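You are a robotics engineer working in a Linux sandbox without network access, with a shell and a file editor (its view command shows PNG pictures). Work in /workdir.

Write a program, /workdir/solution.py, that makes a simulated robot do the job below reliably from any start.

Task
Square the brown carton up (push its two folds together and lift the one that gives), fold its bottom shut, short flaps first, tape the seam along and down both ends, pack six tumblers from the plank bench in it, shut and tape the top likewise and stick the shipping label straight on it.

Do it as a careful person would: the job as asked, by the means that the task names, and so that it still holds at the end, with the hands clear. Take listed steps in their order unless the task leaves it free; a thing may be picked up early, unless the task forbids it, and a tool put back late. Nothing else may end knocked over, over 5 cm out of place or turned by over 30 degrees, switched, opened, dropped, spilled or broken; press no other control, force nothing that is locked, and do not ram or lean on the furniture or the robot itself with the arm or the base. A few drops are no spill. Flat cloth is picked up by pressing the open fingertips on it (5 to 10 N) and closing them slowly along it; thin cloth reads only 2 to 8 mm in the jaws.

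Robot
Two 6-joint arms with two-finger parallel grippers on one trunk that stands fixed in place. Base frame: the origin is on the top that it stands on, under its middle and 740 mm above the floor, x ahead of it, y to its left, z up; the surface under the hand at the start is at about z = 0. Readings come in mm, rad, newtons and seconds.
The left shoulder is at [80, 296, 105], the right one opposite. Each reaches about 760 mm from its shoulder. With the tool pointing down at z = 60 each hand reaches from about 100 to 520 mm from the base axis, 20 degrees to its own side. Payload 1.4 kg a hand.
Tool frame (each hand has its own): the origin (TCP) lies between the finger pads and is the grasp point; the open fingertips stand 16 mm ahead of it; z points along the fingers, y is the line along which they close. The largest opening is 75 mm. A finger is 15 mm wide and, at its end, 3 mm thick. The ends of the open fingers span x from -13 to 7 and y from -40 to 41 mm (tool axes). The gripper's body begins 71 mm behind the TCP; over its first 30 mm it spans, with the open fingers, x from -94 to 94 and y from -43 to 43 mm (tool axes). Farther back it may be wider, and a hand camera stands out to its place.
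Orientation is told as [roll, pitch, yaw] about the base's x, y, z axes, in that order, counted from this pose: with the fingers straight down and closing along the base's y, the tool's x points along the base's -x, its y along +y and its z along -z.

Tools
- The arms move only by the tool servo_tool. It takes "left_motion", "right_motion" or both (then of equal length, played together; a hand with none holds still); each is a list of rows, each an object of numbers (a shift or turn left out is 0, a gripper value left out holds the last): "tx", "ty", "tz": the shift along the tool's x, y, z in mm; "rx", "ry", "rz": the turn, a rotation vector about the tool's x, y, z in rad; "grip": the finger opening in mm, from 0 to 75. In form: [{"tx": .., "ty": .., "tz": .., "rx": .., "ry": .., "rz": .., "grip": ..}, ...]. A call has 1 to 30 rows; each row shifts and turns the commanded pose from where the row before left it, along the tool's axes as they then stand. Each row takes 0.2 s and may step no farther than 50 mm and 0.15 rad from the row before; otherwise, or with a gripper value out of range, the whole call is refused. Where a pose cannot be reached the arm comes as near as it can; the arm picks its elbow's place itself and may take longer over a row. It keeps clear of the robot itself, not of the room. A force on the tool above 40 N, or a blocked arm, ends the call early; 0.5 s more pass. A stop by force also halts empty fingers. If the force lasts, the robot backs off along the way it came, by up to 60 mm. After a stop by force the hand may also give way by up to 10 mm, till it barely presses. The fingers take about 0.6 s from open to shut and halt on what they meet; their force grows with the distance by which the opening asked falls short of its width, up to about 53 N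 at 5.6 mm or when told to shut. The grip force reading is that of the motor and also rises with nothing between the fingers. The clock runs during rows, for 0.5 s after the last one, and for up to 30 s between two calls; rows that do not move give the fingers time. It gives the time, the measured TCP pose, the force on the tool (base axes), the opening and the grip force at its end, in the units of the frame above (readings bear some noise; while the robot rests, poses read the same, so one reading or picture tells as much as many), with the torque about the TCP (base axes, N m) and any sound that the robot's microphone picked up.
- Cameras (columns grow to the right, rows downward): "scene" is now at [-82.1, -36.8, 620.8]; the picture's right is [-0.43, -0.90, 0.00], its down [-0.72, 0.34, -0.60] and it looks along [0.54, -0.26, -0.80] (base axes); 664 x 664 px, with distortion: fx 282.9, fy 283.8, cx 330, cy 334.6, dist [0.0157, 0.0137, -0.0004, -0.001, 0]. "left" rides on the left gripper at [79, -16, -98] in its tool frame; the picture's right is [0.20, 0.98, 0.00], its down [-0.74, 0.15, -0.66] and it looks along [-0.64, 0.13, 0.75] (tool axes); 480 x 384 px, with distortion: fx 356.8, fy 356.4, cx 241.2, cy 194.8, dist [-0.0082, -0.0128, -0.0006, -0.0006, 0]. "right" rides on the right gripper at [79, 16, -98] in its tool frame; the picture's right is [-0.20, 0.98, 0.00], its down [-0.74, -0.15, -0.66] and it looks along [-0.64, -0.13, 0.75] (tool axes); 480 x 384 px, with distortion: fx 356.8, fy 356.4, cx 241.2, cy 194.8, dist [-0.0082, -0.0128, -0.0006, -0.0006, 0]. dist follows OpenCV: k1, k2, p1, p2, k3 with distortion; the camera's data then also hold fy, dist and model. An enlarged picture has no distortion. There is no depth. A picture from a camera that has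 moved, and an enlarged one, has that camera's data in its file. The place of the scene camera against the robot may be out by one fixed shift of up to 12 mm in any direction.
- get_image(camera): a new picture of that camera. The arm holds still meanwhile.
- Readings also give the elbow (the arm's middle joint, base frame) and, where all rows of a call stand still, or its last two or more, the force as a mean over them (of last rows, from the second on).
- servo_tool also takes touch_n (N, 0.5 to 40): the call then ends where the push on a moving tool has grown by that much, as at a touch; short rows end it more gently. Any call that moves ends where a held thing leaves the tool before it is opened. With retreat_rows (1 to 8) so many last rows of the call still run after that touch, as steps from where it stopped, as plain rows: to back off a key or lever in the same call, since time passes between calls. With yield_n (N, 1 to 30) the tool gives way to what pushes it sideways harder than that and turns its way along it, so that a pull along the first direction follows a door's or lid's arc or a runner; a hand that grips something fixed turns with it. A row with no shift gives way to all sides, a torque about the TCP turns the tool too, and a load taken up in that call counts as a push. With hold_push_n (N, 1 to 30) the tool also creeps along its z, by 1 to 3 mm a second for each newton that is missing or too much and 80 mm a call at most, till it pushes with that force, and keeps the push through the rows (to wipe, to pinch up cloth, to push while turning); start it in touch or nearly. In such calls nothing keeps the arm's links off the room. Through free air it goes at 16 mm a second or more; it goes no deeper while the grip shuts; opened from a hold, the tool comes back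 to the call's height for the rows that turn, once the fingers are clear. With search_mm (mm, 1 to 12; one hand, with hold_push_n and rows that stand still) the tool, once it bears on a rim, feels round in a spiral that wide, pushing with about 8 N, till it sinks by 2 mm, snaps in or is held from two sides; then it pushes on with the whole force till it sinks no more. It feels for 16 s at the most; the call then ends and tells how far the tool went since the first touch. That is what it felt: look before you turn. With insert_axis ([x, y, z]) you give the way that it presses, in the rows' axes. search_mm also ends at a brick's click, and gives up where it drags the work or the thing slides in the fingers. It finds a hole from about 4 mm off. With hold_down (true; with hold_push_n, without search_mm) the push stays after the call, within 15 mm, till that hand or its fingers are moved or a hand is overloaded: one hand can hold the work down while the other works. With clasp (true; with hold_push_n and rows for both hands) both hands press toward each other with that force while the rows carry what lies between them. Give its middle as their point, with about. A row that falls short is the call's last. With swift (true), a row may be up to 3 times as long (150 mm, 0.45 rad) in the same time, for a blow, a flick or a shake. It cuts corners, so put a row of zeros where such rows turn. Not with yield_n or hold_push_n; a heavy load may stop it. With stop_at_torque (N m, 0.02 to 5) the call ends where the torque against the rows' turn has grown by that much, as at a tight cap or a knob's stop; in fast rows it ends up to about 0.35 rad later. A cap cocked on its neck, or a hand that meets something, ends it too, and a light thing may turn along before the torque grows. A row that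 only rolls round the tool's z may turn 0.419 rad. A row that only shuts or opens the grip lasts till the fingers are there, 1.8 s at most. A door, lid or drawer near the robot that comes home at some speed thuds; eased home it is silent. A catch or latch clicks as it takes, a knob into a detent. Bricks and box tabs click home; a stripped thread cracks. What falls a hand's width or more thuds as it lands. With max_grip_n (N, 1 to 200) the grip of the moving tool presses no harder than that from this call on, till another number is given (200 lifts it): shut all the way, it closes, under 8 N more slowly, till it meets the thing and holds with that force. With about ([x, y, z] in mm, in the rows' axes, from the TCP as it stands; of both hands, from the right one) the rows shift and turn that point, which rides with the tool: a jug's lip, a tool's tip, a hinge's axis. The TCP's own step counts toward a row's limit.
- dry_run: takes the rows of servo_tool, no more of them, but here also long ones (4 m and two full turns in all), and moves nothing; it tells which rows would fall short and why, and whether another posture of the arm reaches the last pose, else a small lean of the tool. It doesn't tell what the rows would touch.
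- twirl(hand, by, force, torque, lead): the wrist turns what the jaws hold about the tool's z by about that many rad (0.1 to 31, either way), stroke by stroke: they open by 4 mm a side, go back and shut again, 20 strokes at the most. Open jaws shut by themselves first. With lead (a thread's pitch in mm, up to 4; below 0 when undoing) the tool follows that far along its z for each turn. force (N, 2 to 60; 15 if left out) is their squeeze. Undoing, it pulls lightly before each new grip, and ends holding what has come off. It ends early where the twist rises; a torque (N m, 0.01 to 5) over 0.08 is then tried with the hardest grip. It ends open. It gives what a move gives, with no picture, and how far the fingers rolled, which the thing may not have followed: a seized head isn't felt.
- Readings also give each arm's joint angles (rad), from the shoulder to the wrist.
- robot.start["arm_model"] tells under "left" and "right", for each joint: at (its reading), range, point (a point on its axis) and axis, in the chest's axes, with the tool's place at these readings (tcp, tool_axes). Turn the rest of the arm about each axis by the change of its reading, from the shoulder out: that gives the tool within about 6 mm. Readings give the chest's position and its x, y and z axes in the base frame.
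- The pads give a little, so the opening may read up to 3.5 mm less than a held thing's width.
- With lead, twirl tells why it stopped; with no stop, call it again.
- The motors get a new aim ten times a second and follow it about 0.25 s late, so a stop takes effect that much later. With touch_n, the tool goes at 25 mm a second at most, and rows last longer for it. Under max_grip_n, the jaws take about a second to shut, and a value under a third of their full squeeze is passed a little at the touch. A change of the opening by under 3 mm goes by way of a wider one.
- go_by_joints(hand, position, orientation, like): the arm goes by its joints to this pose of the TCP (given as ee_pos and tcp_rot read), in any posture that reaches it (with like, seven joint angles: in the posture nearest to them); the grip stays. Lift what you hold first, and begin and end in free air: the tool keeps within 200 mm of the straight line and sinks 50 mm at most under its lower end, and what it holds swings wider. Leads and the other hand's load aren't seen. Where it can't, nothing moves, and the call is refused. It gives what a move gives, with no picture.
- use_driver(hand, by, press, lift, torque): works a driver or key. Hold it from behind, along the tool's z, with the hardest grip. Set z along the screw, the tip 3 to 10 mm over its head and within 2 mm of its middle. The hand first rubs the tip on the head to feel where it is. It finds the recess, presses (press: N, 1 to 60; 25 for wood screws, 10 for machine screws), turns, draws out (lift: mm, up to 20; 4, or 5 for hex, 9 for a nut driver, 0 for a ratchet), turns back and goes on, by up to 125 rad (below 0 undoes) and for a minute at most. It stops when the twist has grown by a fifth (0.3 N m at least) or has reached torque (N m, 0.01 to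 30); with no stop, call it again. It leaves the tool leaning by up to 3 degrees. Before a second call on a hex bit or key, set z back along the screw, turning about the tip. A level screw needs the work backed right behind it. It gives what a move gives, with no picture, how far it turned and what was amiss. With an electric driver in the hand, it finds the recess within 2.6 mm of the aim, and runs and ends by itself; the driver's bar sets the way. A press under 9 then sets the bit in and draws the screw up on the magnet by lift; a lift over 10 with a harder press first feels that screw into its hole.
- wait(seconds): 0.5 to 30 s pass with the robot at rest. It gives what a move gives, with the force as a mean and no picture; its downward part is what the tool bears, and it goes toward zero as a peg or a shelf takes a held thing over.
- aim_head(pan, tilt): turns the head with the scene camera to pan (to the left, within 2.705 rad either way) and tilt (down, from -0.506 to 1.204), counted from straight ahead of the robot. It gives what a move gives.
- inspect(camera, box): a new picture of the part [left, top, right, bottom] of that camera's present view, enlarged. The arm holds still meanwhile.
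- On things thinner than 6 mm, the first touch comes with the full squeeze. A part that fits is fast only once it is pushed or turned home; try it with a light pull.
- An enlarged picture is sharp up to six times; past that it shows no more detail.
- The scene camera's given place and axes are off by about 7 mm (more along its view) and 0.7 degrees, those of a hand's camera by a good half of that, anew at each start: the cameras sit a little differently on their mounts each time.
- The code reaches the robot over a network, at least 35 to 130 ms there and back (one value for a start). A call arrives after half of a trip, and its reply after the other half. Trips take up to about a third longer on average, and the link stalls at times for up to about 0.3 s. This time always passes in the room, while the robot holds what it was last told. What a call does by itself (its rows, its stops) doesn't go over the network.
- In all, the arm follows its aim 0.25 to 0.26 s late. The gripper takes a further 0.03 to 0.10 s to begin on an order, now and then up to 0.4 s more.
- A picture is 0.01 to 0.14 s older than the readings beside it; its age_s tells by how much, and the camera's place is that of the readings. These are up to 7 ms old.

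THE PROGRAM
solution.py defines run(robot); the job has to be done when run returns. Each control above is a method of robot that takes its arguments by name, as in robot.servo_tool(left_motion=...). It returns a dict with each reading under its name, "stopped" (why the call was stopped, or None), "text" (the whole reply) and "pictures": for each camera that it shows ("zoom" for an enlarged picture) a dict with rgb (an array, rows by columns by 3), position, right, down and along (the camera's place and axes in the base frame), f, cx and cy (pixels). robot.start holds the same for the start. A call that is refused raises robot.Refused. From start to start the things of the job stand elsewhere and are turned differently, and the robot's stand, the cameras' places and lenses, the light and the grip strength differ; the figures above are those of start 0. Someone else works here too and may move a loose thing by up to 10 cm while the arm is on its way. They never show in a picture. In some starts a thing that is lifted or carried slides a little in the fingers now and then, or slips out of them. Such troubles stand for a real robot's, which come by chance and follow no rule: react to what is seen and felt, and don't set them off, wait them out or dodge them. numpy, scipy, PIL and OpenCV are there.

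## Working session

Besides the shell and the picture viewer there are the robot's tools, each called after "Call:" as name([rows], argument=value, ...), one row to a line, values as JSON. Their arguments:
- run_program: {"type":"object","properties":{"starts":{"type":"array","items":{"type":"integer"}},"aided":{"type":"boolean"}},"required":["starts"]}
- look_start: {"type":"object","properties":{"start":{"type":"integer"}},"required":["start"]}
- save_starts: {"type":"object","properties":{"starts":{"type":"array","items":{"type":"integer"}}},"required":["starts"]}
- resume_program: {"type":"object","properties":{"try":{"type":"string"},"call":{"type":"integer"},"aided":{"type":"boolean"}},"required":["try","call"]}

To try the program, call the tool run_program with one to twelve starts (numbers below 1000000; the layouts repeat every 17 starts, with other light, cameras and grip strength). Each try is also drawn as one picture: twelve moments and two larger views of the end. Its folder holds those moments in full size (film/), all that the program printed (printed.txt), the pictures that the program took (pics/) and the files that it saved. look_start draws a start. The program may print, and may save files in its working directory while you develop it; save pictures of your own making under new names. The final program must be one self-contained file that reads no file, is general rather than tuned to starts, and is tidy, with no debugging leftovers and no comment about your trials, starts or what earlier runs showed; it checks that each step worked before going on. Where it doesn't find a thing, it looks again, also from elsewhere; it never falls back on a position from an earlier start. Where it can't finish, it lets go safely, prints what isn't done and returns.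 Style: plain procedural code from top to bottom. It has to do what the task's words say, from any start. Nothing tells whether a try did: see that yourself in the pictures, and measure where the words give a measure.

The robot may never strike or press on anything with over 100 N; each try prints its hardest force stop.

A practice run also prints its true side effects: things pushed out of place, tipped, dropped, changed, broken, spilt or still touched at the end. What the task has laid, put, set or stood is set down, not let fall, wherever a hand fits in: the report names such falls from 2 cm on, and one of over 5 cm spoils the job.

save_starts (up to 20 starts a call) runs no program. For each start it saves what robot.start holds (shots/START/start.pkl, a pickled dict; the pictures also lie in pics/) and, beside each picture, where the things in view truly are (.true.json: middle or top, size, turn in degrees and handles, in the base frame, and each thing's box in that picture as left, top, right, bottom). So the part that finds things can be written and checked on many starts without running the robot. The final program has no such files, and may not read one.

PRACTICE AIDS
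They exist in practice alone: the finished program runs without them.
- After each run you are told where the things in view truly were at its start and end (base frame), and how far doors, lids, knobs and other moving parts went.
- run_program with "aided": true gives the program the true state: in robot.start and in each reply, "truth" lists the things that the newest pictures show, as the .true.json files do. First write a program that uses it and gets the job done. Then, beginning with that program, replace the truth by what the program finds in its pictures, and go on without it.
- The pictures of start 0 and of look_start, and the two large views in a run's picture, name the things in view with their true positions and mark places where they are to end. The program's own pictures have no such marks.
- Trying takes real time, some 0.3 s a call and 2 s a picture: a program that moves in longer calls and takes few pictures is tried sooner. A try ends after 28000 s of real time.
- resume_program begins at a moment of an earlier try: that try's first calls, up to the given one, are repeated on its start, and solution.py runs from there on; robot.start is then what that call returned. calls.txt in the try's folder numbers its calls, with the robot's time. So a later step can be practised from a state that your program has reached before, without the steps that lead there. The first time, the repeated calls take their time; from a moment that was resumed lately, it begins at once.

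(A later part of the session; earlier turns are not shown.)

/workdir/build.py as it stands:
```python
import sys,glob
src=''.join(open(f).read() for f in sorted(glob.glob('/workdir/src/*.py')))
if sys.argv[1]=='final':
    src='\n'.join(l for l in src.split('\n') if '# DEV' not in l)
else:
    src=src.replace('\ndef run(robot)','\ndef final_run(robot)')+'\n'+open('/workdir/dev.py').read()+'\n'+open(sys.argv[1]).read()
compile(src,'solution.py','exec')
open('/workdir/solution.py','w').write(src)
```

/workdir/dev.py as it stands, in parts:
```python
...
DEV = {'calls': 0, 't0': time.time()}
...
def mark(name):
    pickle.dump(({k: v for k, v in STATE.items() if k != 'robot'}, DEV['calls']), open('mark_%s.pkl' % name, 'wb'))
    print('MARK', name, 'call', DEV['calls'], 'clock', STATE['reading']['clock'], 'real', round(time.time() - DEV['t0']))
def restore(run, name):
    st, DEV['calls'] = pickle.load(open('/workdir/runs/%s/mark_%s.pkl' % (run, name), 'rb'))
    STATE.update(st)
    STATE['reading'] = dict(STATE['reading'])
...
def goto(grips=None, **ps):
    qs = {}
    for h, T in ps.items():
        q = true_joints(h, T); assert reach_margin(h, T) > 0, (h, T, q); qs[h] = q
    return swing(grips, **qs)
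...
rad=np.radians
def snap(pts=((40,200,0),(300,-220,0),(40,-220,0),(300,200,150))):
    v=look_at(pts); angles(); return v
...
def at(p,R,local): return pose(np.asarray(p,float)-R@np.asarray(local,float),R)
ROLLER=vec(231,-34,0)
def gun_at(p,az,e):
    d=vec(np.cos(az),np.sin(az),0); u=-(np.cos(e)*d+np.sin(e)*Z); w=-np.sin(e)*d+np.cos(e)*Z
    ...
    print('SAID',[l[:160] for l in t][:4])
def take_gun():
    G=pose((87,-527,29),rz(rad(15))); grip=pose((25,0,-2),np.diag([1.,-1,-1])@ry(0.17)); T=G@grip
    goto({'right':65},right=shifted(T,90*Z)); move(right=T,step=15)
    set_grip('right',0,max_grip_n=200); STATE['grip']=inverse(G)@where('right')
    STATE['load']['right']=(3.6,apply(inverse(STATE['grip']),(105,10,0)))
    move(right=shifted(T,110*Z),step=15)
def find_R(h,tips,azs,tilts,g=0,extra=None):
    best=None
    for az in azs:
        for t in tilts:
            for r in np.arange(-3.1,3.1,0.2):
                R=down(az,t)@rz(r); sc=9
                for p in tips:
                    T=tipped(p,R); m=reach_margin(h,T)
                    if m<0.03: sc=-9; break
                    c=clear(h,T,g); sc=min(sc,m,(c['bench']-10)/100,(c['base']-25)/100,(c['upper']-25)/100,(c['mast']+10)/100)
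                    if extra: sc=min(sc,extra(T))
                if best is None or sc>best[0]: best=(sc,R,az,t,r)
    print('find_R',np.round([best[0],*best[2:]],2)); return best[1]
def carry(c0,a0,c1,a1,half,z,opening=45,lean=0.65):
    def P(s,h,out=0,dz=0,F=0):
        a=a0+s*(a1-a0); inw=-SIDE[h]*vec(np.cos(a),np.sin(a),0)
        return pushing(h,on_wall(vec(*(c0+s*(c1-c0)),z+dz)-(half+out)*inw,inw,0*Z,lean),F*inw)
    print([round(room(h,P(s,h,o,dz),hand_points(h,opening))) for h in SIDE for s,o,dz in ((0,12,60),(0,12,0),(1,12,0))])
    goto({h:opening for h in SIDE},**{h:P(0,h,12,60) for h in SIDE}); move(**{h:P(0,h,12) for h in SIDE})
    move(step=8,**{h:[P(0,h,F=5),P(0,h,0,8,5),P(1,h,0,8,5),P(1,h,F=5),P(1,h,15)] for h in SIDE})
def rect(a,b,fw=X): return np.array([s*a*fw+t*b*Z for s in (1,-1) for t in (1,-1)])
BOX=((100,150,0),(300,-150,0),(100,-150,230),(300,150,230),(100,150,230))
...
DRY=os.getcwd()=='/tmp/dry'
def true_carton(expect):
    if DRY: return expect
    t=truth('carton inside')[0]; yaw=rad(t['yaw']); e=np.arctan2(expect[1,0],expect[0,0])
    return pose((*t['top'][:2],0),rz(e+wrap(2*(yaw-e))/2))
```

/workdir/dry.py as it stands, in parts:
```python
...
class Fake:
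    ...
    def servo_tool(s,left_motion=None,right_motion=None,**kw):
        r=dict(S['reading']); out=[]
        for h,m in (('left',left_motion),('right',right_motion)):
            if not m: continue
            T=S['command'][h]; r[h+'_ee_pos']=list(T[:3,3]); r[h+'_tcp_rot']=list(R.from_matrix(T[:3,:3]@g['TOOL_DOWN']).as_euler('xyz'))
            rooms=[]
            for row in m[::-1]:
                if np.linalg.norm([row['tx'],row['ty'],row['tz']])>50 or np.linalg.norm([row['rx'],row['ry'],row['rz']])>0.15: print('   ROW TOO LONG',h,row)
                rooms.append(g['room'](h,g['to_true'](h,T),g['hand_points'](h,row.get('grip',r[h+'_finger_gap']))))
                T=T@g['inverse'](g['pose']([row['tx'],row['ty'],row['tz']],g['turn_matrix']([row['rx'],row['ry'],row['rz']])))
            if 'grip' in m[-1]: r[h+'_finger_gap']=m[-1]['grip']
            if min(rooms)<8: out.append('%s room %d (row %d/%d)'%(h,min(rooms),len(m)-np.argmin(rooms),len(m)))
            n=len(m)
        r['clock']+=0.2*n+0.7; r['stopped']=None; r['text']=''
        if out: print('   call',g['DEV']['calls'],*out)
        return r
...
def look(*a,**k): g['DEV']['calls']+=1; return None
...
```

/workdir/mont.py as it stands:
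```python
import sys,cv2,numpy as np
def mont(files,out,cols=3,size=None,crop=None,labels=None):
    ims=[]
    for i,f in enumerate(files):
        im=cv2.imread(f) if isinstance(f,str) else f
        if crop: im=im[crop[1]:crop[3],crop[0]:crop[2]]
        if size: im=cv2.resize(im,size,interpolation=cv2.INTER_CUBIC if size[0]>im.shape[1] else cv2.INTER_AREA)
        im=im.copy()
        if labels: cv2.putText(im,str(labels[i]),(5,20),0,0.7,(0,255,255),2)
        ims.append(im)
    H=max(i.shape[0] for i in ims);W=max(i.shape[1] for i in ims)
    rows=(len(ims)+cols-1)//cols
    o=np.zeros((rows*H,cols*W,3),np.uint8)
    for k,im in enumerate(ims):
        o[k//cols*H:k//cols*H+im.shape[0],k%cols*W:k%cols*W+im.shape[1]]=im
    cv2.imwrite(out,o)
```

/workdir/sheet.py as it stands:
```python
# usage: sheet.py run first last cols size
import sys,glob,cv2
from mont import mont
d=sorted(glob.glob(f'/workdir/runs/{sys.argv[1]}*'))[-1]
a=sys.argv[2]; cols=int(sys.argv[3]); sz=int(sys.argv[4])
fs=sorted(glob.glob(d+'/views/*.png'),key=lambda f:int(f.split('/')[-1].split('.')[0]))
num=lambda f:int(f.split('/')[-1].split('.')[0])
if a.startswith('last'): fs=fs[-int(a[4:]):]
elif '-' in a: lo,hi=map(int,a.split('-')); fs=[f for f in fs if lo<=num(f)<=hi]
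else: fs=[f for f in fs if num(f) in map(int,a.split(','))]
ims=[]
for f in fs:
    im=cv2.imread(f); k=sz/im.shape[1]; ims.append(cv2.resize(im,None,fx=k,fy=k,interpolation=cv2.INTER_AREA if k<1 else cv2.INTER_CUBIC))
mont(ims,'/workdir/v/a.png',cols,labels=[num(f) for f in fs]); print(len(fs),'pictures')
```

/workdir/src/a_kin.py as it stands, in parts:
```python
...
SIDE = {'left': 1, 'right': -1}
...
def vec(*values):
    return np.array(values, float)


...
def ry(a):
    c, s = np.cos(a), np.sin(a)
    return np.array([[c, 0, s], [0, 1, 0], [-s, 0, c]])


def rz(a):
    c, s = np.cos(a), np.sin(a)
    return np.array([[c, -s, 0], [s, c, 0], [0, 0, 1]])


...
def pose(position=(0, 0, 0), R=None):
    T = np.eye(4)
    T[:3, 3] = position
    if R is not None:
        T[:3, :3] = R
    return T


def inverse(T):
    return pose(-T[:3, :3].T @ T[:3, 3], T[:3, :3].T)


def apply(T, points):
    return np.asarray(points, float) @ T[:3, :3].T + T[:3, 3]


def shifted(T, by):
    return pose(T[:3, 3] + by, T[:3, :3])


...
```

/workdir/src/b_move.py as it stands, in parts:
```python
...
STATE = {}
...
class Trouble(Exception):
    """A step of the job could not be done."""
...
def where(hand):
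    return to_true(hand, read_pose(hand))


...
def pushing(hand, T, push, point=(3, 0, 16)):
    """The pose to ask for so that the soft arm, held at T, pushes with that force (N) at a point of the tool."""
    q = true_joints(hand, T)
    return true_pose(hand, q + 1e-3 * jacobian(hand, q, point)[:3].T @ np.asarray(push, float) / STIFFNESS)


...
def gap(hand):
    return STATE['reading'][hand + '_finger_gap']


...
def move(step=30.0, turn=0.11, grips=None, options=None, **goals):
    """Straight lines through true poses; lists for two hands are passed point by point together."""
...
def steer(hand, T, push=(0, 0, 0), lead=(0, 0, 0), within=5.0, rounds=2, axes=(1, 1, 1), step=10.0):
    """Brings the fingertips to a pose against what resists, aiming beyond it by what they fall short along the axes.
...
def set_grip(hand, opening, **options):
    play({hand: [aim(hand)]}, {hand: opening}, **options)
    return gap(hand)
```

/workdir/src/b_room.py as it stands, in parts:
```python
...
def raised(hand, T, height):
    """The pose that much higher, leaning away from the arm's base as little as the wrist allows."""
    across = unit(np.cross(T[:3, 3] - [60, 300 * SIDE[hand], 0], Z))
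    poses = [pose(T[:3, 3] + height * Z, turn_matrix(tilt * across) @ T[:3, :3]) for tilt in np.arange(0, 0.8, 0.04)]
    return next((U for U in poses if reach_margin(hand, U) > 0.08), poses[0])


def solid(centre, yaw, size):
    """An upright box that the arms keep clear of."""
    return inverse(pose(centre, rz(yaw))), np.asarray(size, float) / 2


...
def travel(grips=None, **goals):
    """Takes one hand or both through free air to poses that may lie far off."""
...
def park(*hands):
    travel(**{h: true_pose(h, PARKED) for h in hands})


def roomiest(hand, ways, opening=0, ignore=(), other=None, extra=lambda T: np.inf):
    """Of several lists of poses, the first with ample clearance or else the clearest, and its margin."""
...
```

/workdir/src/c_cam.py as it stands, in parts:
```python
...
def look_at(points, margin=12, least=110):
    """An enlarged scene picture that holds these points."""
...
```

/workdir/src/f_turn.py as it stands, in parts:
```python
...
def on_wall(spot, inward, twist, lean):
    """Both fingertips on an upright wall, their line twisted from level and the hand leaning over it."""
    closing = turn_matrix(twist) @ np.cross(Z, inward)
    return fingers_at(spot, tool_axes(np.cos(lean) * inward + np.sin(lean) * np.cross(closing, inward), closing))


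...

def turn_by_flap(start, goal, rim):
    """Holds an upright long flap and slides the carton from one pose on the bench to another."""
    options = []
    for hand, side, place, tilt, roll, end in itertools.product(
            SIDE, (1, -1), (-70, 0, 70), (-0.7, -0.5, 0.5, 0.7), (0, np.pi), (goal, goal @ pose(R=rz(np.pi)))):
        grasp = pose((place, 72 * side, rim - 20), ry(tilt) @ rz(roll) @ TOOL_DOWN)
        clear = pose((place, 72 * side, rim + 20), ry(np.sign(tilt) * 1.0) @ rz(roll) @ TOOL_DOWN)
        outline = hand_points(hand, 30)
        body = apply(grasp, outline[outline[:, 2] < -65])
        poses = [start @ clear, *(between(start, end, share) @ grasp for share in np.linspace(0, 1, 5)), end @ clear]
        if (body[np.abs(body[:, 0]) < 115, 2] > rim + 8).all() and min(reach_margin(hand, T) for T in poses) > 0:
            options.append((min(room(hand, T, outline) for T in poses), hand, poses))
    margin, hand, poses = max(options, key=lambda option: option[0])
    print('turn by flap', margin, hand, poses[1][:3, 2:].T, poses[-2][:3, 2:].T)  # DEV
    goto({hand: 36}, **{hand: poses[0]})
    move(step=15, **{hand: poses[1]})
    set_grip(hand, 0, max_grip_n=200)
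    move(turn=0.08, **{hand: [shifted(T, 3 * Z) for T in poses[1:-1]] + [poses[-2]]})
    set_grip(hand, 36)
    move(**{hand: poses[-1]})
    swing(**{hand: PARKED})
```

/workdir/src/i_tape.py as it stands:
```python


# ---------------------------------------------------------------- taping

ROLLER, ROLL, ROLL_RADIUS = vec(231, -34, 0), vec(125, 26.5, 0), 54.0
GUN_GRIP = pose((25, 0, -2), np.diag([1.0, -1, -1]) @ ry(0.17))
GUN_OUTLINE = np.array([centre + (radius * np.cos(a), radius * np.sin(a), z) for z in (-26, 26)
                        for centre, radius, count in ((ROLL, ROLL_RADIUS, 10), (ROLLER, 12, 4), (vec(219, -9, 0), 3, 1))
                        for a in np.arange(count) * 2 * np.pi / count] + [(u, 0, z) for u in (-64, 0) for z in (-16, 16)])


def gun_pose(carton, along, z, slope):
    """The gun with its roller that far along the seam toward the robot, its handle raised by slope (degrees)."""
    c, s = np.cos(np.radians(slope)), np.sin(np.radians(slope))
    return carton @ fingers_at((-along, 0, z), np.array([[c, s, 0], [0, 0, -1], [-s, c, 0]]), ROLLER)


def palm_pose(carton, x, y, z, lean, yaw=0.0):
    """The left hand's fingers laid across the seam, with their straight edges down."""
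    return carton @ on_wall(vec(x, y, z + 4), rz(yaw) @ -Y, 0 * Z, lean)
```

View /workdir/v/a.png

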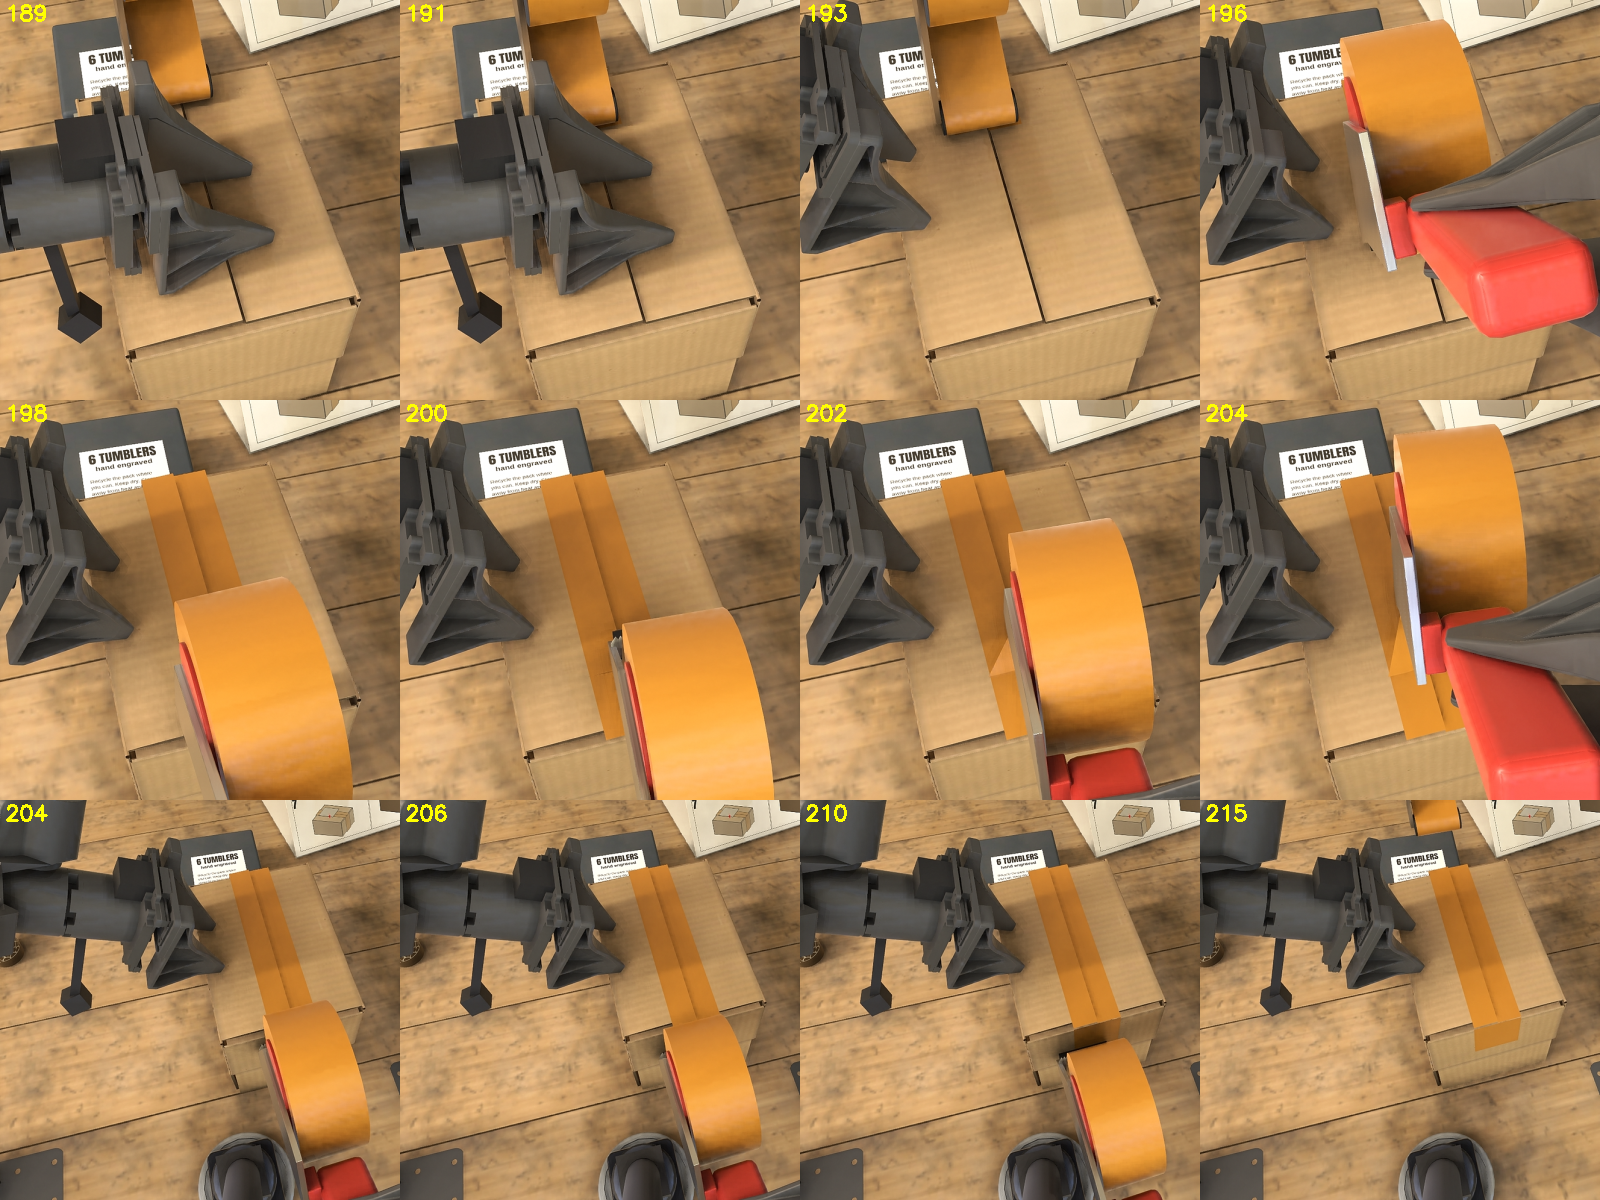

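```bash
cd /workdir; cat >> src/i_tape.py <<'EOF'


def take_gun(gun):
    grasp = gun @ GUN_GRIP
    travel({'right': 62}, right=raised('right', grasp, 80))
    move(step=15, right=shifted(grasp, 30 * Z))
    steer('right', grasp, within=2.5)
    set_grip('right', 0, max_grip_n=200)
    if not 17 < gap('right') < 27:
        raise Trouble('the tape gun is not in the fingers')
    held = inverse(gun) @ where('right')
    grip = STATE['gun grip'] = pose((held[0, 3], 0, held[2, 3]), np.diag([1.0, -1, -1]) @ ry(np.arcsin(held[0, 2])))
    STATE['held']['right'] = apply(inverse(grip), GUN_OUTLINE)
    STATE['load']['right'] = (3.6, apply(inverse(grip), (105, 10, 0)))
    STATE['solids'].pop('gun', None)
    move(step=15, right=[shifted(grasp, 30 * Z), raised('right', grasp, 100)])


def put_gun_back(gun):
    place = gun @ STATE['gun grip']
    travel(right=raised('right', place, 100))
    move(step=15, right=shifted(place, 20 * Z))
    lead = steer('right', shifted(place, 8 * Z), within=3)
    move(step=5, right=shifted(place, lead - 4 * Z))
    STATE['load']['right'], STATE['held']['right'] = (0, None), np.zeros((0, 3))
    move(step=5, right=shifted(place, lead))
    set_grip('right', 62)
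    move(step=20, right=[shifted(place, 30 * Z), raised('right', place, 80)])


def tape_seam(carton, top):
    """The left hand holds the flaps shut; the gun rolls up the far end, along the seam and down the near end."""
    grip, lean = STATE['gun grip'], 0.1 if top > 130 else 0.2
    roller = apply(inverse(grip), ROLLER)

    def roll(*stations):
        move(step=8, turn=0.06, right=[
            pushing('right', gun_pose(carton, along, top + z, slope) @ grip, -onward * carton[:3, 0] - down * Z, roller)
            for along, z, slope, onward, down in stations])
        print(stations[-1], apply(inverse(carton) @ where('right'), roller).round() - top * Z, STATE['reading'].get('heard')); snap(BOX)  # DEV
        return str(STATE['reading'].get('heard'))

    def palm(x, y, z, push, lean):
        return pushing('left', palm_pose(carton, x, y, top + z, lean), -push * Z, (7, 0, 16 + min(y, 0)))

    travel({'left': 50}, left=palm(-30, -32, 75, 0, lean))
    move(step=10, left=[palm(-30, -32, 30, 2, lean), palm(-30, -32, 0, 5, lean), palm(-30, -30, 0, 11, lean)])
    STATE['solids']['carton'] = solid((*carton[:2, 3], top / 2), np.arctan2(carton[1, 0], carton[0, 0]), (208, 148, top))
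    travel(right=gun_pose(carton, -132, top + 40, 88) @ grip)
    roll((-132, -52, 88, 0, 0), (-116, -52, 88, 0, 0), (-116, -52, 88, 4, 0))
    roll((-116, -10, 88, 4, -1), (-116, 6, 88, 3, -2))
    roll((-108, 14, 88, 2, -1), (-92, 14, 88, 1, 0))
    roll((-80, 12, 88, 1, 3), (-45, 12, 88, 1, 4))
    move(step=12, left=[palm(-30, -30, 0, 2, lean), palm(-30, -30, 20, 0, lean), palm(0, 55, 25, 0, 0.5),
                        palm(0, 55, 0, 4, 0.5), palm(0, 55, 0, 13, 0.5)])
    roll((0, 12, 65, 1, 4), (40, 12, 50, 1, 4), (95, 12, 35, 1, 4))
    roll((104, 12, 30, 1, 3), (112, 12, 30, 1, 1), (126, 8, 30, 0, 0), (126, -14, 30, 0, 0))
    roll((116, -14, 30, -3, 0), (116, -16, 30, -6, 1), (116, -55, 30, -6, 1))
    cut = any('snap' in roll((116, -55, slope, -4, 0)) for slope in (42, 52, 62))
    roll((135, -55, 50, 0, 0), (145, 30, 55, 0, 0))
    move(step=15, left=[palm(0, 55, 0, 2, 0.5), palm(0, 70, 60, 0, 0.5)])
    return cut
EOF
python3 - <<'EOF'
s=open('/workdir/dev.py').read()
a=s.index('def take_gun():'); b=s.index('def find_R')
s=s[:a]+s[b:]
s=s.replace('ROLLER=vec(231,-34,0)\n','')
open('/workdir/dev.py','w').write(s)
s=open('/workdir/src/f_turn.py').read()
s=s.replace('''def turn_by_flap(''','''def yaw_of(T):
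    return np.arctan2(T[1, 0], T[0, 0])


def note_carton(carton, height):
    STATE['solids']['carton'] = solid((*carton[:2, 3], height / 2), yaw_of(carton), (208, 148, height))


def carry_poses(hand, start, goal, half, height):
    """Poses for clasping the wall on the hand's side, half from the middle, from one place to another."""
    def at(frame, out, up, lean):
        return frame @ on_wall(vec(0, SIDE[hand] * (half + out), height + up), -SIDE[hand] * Y, 0 * Z, lean)

    return roomiest(hand, ([at(start, 25, 70, lean), at(start, 14, 0, lean), at(start, 0, 0, lean),
                            at(goal, 0, 0, lean), at(goal, 16, 0, lean), at(goal, 25, 70, lean)]
                           for lean in (0.65, 0.5, 0.8, 0.35)), 45, ['carton'])


def carry(start, goal, half, height):
    """Clasps the carton between both hands and sets it down elsewhere."""
    poses = {h: carry_poses(h, start, goal, half, height)[1] for h in SIDE}
    travel({h: 45 for h in SIDE}, **{h: poses[h][0] for h in SIDE})
    move(step=20, **{h: poses[h][1] for h in SIDE})
    move(step=8, **{h: [pushing(h, shifted(poses[h][k], up * Z), -5 * SIDE[h] * frame[:3, 1])
                        for k, frame, up in ((2, start, 0), (2, start, 8), (3, goal, 8), (3, goal, 0))] + [poses[h][4]]
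                    for h in SIDE})
    move(step=20, **{h: poses[h][5] for h in SIDE})


def turn_by_flap(''').replace('goto(','travel(')
open('/workdir/src/f_turn.py','w').write(s)
s=open('/workdir/src/i_tape.py').read()
s=s.replace("STATE['solids']['carton'] = solid((*carton[:2, 3], top / 2), np.arctan2(carton[1, 0], carton[0, 0]), (208, 148, top))","note_carton(carton, top)")
open('/workdir/src/i_tape.py','w').write(s)
s=open('/workdir/dev.py').read()
a=s.index('def carry('); b=s.index('def rect(')
s=s[:a]+s[b:]
open('/workdir/dev.py','w').write(s)
EOF
cat > e.py <<'EOF'
def experiment():
    restore('044_start2','end')
    STATE['solids']={'feeder':solid((405,-45,38),rad(-2),(145,120,76)),'leaflet':solid((591,-367,133),rad(9),(200,300,266))}
    C=pose((198,-38,0),rz(rad(13))); note_carton(C,143)
    G=pose((175,-42,0),rz(rad(10)))
    carry(C,G,74,55); note_carton(G,143); park('left','right'); snap(BOX); C=true_carton(G); STATE['C']=C
    gun=pose((87,-527,29),rz(rad(15)))
    take_gun(gun); look('right'); mark('ready')
    print(tape_seam(C,97)); mark('taped')
    park('left'); put_gun_back(gun); park('right'); snap(BOX)
    look_at([(340,-110,75),(480,20,75),(340,20,0)])
EOF
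./b | sed -E 's/ +short \[[^]]*\]//g' | grep -v '^$'
```

```text
Traceback (most recent call last):
  File "solution.py", line 1083, in run
    experiment()
    ~~~~~~~~~~^^
  File "solution.py", line 1177, in experiment
    take_gun(gun); look('right'); mark('ready')
    ~~~~~~~~^^^^^
  File "solution.py", line 983, in take_gun
    raise Trouble('the tape gun is not in the fingers')
Trouble: the tape gun is not in the fingers
MARK end call 468 clock 875.0999999999999 real 2
```

```bash
cd /workdir; sed -i "s/    if not 17 < gap('right') < 27:/    if not 17 < gap('right') < 27 and not DRY:  # DRYONLY/" src/i_tape.py; python3 - <<'EOF'
s=open('/workdir/src/i_tape.py').read()
s=s.replace(" and not DRY:  # DRYONLY",":")
open('/workdir/src/i_tape.py','w').write(s)
s=open('/workdir/dry.py').read()
s=s.replace("if 'grip' in m[-1]: r[h+'_finger_gap']=m[-1]['grip']","""if 'grip' in m[-1]:
                r[h+'_finger_gap']=m[-1]['grip']
                import inspect
                names=[f.function for f in inspect.stack()]
                if m[-1]['grip']==0 and 'set_grip' in names: r[h+'_finger_gap']={'take_gun':22,'take_tumbler':47}.get(names[names.index('set_grip')+1],0)""")
open('/workdir/dry.py','w').write(s)
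EOF
cat > b <<'EOF'
#!/bin/bash
cd /workdir; python3 build.py e.py && python3 dry.py | sed -E 's/ +short \[[^]]*\]//g' | grep -v '^$'
EOF
./b
```

```text
MARK ready call 470 clock 877.3999999999999 real 2
   call 472 left room -17 (row 19/19)
(-116, -52, 88, 4, 0) [ 43.   6. -39.] None
(-116, 6, 88, 3, -2) [67. 10. 26.] None
(-92, 14, 88, 1, 0) [83.  7. 27.] None
(-45, 12, 88, 1, 4) [30. -1. 10.] None
   call 483 left room -13 (row 1/30)
(95, 12, 35, 1, 4) [-119.    9.    2.] None
(126, -14, 30, 0, 0) [-119.   -3.   -3.] None
(116, -55, 30, -6, 1) [-62. -32. -13.] None
(116, -55, 42, -4, 0) [-65. -23. -25.] None
(116, -55, 52, -4, 0) [-63. -21. -33.] None
(116, -55, 62, -4, 0) [-69. -13. -38.] None
(145, 30, 55, 0, 0) [-143.    4.   40.] None
   call 499 left room -3 (row 1/11)
False
MARK taped call 499 clock 939.6 real 5
MARK end call 512 clock 971.1000000000001 real 7
```

Call:
resume_program(try="044_start2", call=458, aided=true)

```text
start 2: the program ran to its end; ended at 866 s after 6 calls; force stops 0; side effects: none; picture: runs/045_start2/film.png
truly, at the start (base frame, mm): tumbler middle [269.0, 6.0, 29.0], turned -106.0 degrees; brown carton inside top [144.0, -153.0, 74.0], turned -86.0 degrees; tumbler middle [337.0, 95.0, 29.0], turned -98.0 degrees; tumbler middle [184.0, 84.0, 29.0], turned -82.0 degrees; tumbler middle [309.0, 208.0, 29.0], turned -109.0 degrees; tumbler middle [212.0, 179.0, 29.0], turned -66.0 degrees; tumbler middle [186.0, 9.0, 29.0], turned -96.0 degrees; shipping label middle [384.0, -43.0, 75.0], turned -92.0 degrees; brown carton back top flap middle [275.0, -283.0, 11.0], turned to 0.0 degrees (shut 90.0, open 0.0); carton leaflet middle [591.0, -367.0, 133.0], turned -81.0 degrees; brown carton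 back wall middle [194.0, -289.0, 11.0], turned to 178.0 degrees (shut 90.0, open 0.0); brown carton front top flap middle [264.0, -143.0, 2.0], turned to 0.0 degrees (shut 90.0, open 0.0); brown carton left top flap middle [258.0, -114.0, 8.0], turned to 0.0 degrees (shut 90.0, open 0.0); label feeder middle [417.0, -45.0, 38.0], turned -92.0 degrees; red tape gun middle [173.0, -487.0, 29.0], turned 15.0 degrees; brown carton left wall middle [181.0, -120.0, 8.0], turned to 2.0 degrees (shut 90.0, open 0.0)
truly, at the end (base frame, mm): brown carton middle [169.0, 31.0, 47.0], turned 11.0 degrees; tumbler middle [403.0, 362.0, 29.0], turned -66.0 degrees; tumbler middle [263.0, -55.0, 39.0], turned -78.0 degrees; shipping label middle [384.0, -43.0, 75.0], turned -92.0 degrees; brown carton back top flap middle [190.0, -81.0, 118.0], turned to 52.1 degrees (shut 90.0, open 0.0); brown carton front top flap middle [173.0, 6.0, 116.0], turned to 50.9 degrees (shut 90.0, open 0.0); brown carton right top flap middle [247.0, -26.0, 93.0], turned to 87.0 degrees (shut 90.0, open 0.0)
truly, parts that move: brown carton back top flap turns from 90 (shut) to 0 (open) degrees: 0 at the start, 0 to 90.3 on the way, 52.1 at the end; brown carton back wall turns from 90 (shut) to 0 (open) degrees: 178 at the start, 90.2 to 178 on the way, 90.2 at the end; brown carton front top flap turns from 90 (shut) to 0 (open) degrees: 0 at the start, 0 to 90.3 on the way, 50.9 at the end; brown carton left top flap turns from 90 (shut) to 0 (open) degrees: 0 at the start, 0 to 109 on the way, 86.9 at the end; brown carton left wall turns from 90 (shut) to 0 (open) degrees: 2 at the start, 2 to 89.8 on the way, 89.8 at the end; brown carton right top flap turns from 90 (shut) to 0 (open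) degrees: 66.7 at the start, 66.7 to 97.4 on the way, 87 at the end; brown carton right wall turns from 90 (shut) to 0 (open) degrees: 89.8 at the start, 89.8 to 89.8 on the way, 89.8 at the end; brown carton right bottom flap turns from 90 (shut) to 0 (open) degrees: 89.6 at the start, 89.6 to 89.6 on the way, 89.6 at the end
   C=([169,31,47.0],11,88) Ft=50.9 Kt=52.1 Rt=87.0
Traceback (most recent call last):
  File "solution.py", line 1083, in run
    experiment()
    ~~~~~~~~~~^^
  File "solution.py", line 1175, in experiment
    carry(C,G,74,55); note_carton(G,143); park('left','right'); snap(BOX); C=true_carton(G); STATE['C']=C
                                                                             ~~~~~~~~~~~^^^
  File "solution.py", line 1167, in true_carton
    t=truth('carton inside')[0]; yaw=rad(t['yaw']); e=np.arctan2(expect[1,0],expect[0,0])
      ~~~~~~~~~~~~~~~~~~~~~~^^^
IndexError: list index out of range

MARK end call 464 clock 866.1 real 104
```

```bash
cd /workdir; ./o; python3 sheet.py 045 last16 4 400
```

```text
/workdir/runs/045_start2
   Ft=50.9 Kt=52.1 Rt=87.0
Traceback (most recent call last):
  File "solution.py", line 1083, in run
    experiment()
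    ~~~~~~~~~~^^
  File "solution.py", line 1175, in experiment
    carry(C,G,74,55); note_carton(G,143); park('left','right'); snap(BOX); C=true_carton(G); STATE['C']=C
                                                                             ~~~~~~~~~~~^^^
  File "solution.py", line 1167, in true_carton
    t=truth('carton inside')[0]; yaw=rad(t['yaw']); e=np.arctan2(expect[1,0],expect[0,0])
      ~~~~~~~~~~~~~~~~~~~~~~^^^
IndexError: list index out of range
MARK end call 464 clock 866.1 real 104
1 pictures
```

View /workdir/v/a.png

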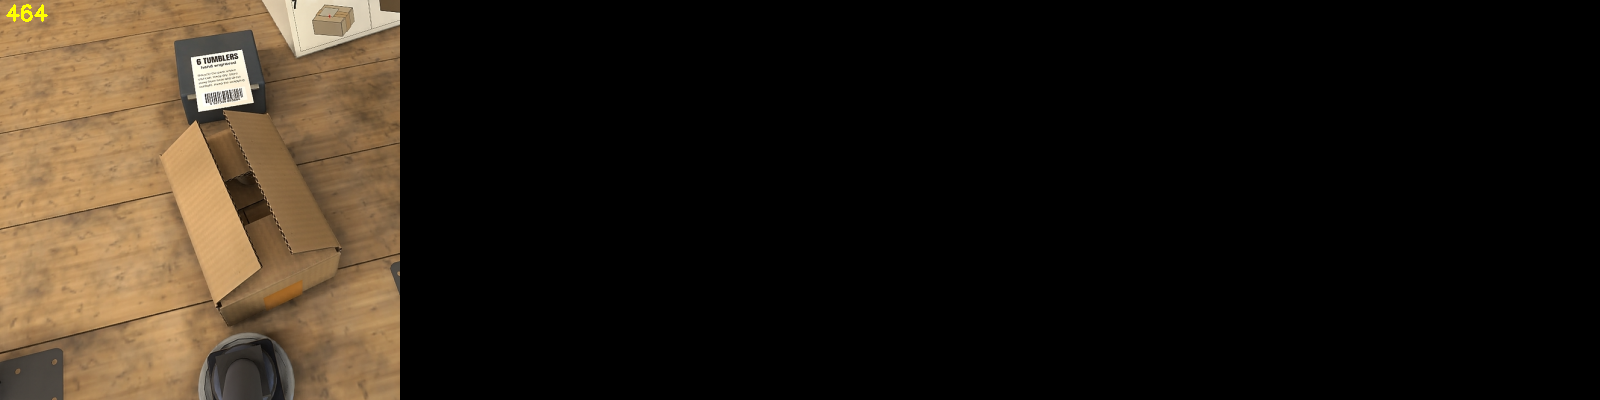

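```bash
cd /workdir; cat > e.py <<'EOF'
def experiment():
    restore('045_start2','end')
    C=pose((182.7,-39.7,0),rz(rad(11))); note_carton(C,143); STATE['C']=C
    gun=pose((87,-527,29),rz(rad(15)))
    take_gun(gun); look('right'); mark('ready')
    print(tape_seam(C,97)); mark('taped')
    park('left'); put_gun_back(gun); park('right'); snap(BOX)
    look_at([(340,-110,75),(480,20,75),(340,20,0)])
EOF
./b | grep -v None
```

```text
MARK ready call 470 clock 878.4 real 0
   call 472 left room -17 (row 19/19)
   call 483 left room -13 (row 1/30)
   call 499 left room -3 (row 1/11)
False
MARK taped call 499 clock 941.0000000000002 real 3
MARK end call 512 clock 972.3000000000003 real 6
```

Call:
resume_program(try="045_start2", call=464, aided=true)

```text
start 2: the program ran to its end; ended at 972 s after 47 calls; force stops 0; side effects: none; picture: runs/046_start2/film.png
truly, at the start (base frame, mm): tumbler middle [269.0, 6.0, 29.0], turned -106.0 degrees; brown carton inside top [144.0, -153.0, 74.0], turned -86.0 degrees; tumbler middle [337.0, 95.0, 29.0], turned -98.0 degrees; tumbler middle [184.0, 84.0, 29.0], turned -82.0 degrees; tumbler middle [309.0, 208.0, 29.0], turned -109.0 degrees; tumbler middle [212.0, 179.0, 29.0], turned -66.0 degrees; tumbler middle [186.0, 9.0, 29.0], turned -96.0 degrees; shipping label middle [384.0, -43.0, 75.0], turned -92.0 degrees; brown carton back top flap middle [275.0, -283.0, 11.0], turned to 0.0 degrees (shut 90.0, open 0.0); carton leaflet middle [591.0, -367.0, 133.0], turned -81.0 degrees; brown carton back wall middle [194.0, -289.0, 11.0], turned to 178.0 degrees (shut 90.0, open 0.0); brown carton front top flap middle [264.0, -143.0, 2.0], turned to 0.0 degrees (shut 90.0, open 0.0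); brown carton left top flap middle [258.0, -114.0, 8.0], turned to 0.0 degrees (shut 90.0, open 0.0); label feeder middle [417.0, -45.0, 38.0], turned -92.0 degrees; red tape gun middle [173.0, -487.0, 29.0], turned 15.0 degrees; brown carton left wall middle [181.0, -120.0, 8.0], turned to 2.0 degrees (shut 90.0, open 0.0)
truly, at the end (base frame, mm): brown carton middle [176.0, 32.0, 47.0], turned 13.0 degrees; tumbler middle [403.0, 362.0, 29.0], turned -66.0 degrees; shipping label middle [384.0, -43.0, 75.0], turned -92.0 degrees; brown carton right top flap middle [256.0, -22.0, 91.0], turned to 89.8 degrees (shut 90.0, open 0.0); brown carton front top flap middle [184.0, -1.0, 94.0], turned to 89.7 degrees (shut 90.0, open 0.0); brown carton back top flap middle [200.0, -72.0, 95.0], turned to 90.1 degrees (shut 90.0, open 0.0)
truly, parts that move: brown carton back top flap turns from 90 (shut) to 0 (open) degrees: 0 at the start, 0 to 90.3 on the way, 90.1 at the end; brown carton back wall turns from 90 (shut) to 0 (open) degrees: 178 at the start, 90.2 to 178 on the way, 90.2 at the end; brown carton front top flap turns from 90 (shut) to 0 (open) degrees: 0 at the start, 0 to 89.7 on the way, 89.7 at the end; brown carton left top flap turns from 90 (shut) to 0 (open) degrees: 0 at the start, 0 to 90 on the way, 89.8 at the end; brown carton left wall turns from 90 (shut) to 0 (open) degrees: 2 at the start, 2 to 89.8 on the way, 89.8 at the end; brown carton right top flap turns from 90 (shut) to 0 (open) degrees: 87 at the start, 87 to 90 on the way, 89.8 at the end; brown carton back bottom flap turns from 90 (shut) to 0 (open) degrees: 88.9 at the start, 88.7 to 88.9 on the way, 88.7 at the end; brown carton right bottom flap turns from 90 (shut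) to 0 (open) degrees: 89.6 at the start, 89.6 to 89.6 on the way, 89.6 at the end
      short [-5.  1. -2.]      short [-2.  0.  0.]MARK ready call 471 clock 879.2 real 26
(-116, -52, 88, 4, 0) [107.   2. -50.] rip, snap, rip
   C=([168,31,48.0],11,89) Ft=83.7 K=90.2 Kb=88.7 Kt=90.0 L=89.8 Lt=89.7 R=89.8 Rb=89.6 Rt=89.7
(-116, 6, 88, 3, -2) [100.   1.  10.] snap, rip
   C=([168,31,48.0],11,89) Ft=83.7 K=90.2 Kb=88.7 Kt=90.0 L=89.8 Lt=89.7 R=89.8 Rb=89.6 Rt=89.7
(-92, 14, 88, 1, 0) [95. -0. 17.] None
   C=([168,31,48.0],11,89) Ft=83.7 K=90.2 Kb=88.7 Kt=90.0 L=89.8 Lt=89.7 R=89.8 Rb=89.6 Rt=89.7
(-45, 12, 88, 1, 4) [31. -2. 12.] rip
   C=([168,31,49.0],11,90) Fb=88.6 Ft=89.7 K=90.2 Kb=88.7 Kt=90.3 L=89.8 Lt=90.0 R=89.8 Rb=89.6 Rt=90.0
   STOP ["left hand out of reach, approached as far as the arm can: row 29 (row 29: the arm would meet the robot's body; short by 4.0 mm and 0.017 rad)"]
(95, 12, 35, 1, 4) [-95.   1.  12.] rip, rip
   C=([168,31,47.0],11,89) Ft=89.7 K=90.2 Kb=88.7 Kt=90.3 L=89.8 Lt=89.9 R=89.8 Rb=89.6 Rt=89.9
(126, -14, 30, 0, 0) [-126.    2.  -17.] None
   C=([168,31,47.0],11,89) Ft=89.7 K=90.2 Kb=88.7 Kt=90.2 L=89.8 Lt=89.9 R=89.8 Rb=89.6 Rt=89.9
(116, -55, 30, -6, 1) [-110.   -3.  -56.] rip, rip, snap, rip
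   C=([176,32,47.0],13,89) Fb=88.7 Ft=89.7 K=90.2 Kb=88.7 Kt=90.2 L=89.8 Lt=89.9 R=89.8 Rb=89.6 Rt=89.9
(116, -55, 42, -4, 0) [-108.   -2.  -57.] None
   C=([176,32,47.0],13,89) Fb=88.7 Ft=89.7 K=90.2 Kb=88.7 Kt=90.2 L=89.8 Lt=89.9 R=89.8 Rb=89.6 Rt=89.9
(116, -55, 52, -4, 0) [-108.   -3.  -56.] snap
   C=([176,32,47.0],13,89) Fb=88.7 Ft=89.7 K=90.2 Kb=88.7 Kt=90.2 L=89.8 Lt=89.8 R=89.8 Rb=89.6 Rt=89.8
(145, 30, 55, 0, 0) [-142.   -0.   27.] None
   C=([176,32,47.0],13,89) Fb=88.7 Ft=89.7 K=90.2 Kb=88.7 Kt=90.1 L=89.8 Lt=89.8 R=89.8 Rb=89.6 Rt=89.8
   STOP ["left hand out of reach, approached as far as the arm can: row 1 (row 1: the arm would meet the robot's body; short by 11.0 mm and 0.052 rad)"]
True
MARK taped call 498 clock 938.1 real 116
   tight way left 20 [-6, 59]
      short [-2.  3. -2.]      short [-1. -1.  2.]   C=([176,32,47.0],13,89) Ft=89.7 Kt=90.1 Rt=89.8
MARK end call 511 clock 971.4 real 153
```

```bash
cd /workdir; ./o; python3 sheet.py 046 last16 4 400
```

```text
/workdir/runs/046_start2
 ~[-5.  1. -2.] ~[-2.  0.  0.]MARK ready call 471 clock 879.2 real 26
(-116, -52, 88, 4, 0) [107.   2. -50.] rip, snap, rip
   Ft=83.7 Kt=90.0 Lt=89.7 Rt=89.7
(-116, 6, 88, 3, -2) [100.   1.  10.] snap, rip
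   Ft=83.7 Kt=90.0 Lt=89.7 Rt=89.7
(-92, 14, 88, 1, 0) [95. -0. 17.] None
   Ft=83.7 Kt=90.0 Lt=89.7 Rt=89.7
(-45, 12, 88, 1, 4) [31. -2. 12.] rip
   Ft=89.7 Kt=90.3 Lt=90.0 Rt=90.0
   STOP ["left hand out of reach, approached as far as the arm can: row 29 (row 29: the arm would meet the robot's body; ~by 4.0 mm and 0.017 rad)"]
(95, 12, 35, 1, 4) [-95.   1.  12.] rip, rip
   Ft=89.7 Kt=90.3 Lt=89.9 Rt=89.9
(126, -14, 30, 0, 0) [-126.    2.  -17.] None
   Ft=89.7 Kt=90.2 Lt=89.9 Rt=89.9
(116, -55, 30, -6, 1) [-110.   -3.  -56.] rip, rip, snap, rip
   Ft=89.7 Kt=90.2 Lt=89.9 Rt=89.9
(116, -55, 42, -4, 0) [-108.   -2.  -57.] None
   Ft=89.7 Kt=90.2 Lt=89.9 Rt=89.9
(116, -55, 52, -4, 0) [-108.   -3.  -56.] snap
   Ft=89.7 Kt=90.2 Lt=89.8 Rt=89.8
(145, 30, 55, 0, 0) [-142.   -0.   27.] None
   Ft=89.7 Kt=90.1 Lt=89.8 Rt=89.8
   STOP ["left hand out of reach, approached as far as the arm can: row 1 (row 1: the arm would meet the robot's body; ~by 11.0 mm and 0.052 rad)"]
True
MARK taped call 498 clock 938.1 real 116
   tight way left 20 [-6, 59]
 ~[-2.  3. -2.] ~[-1. -1.  2.]   Ft=89.7 Kt=90.1 Rt=89.8
MARK end call 511 clock 971.4 real 153
13 pictures
```

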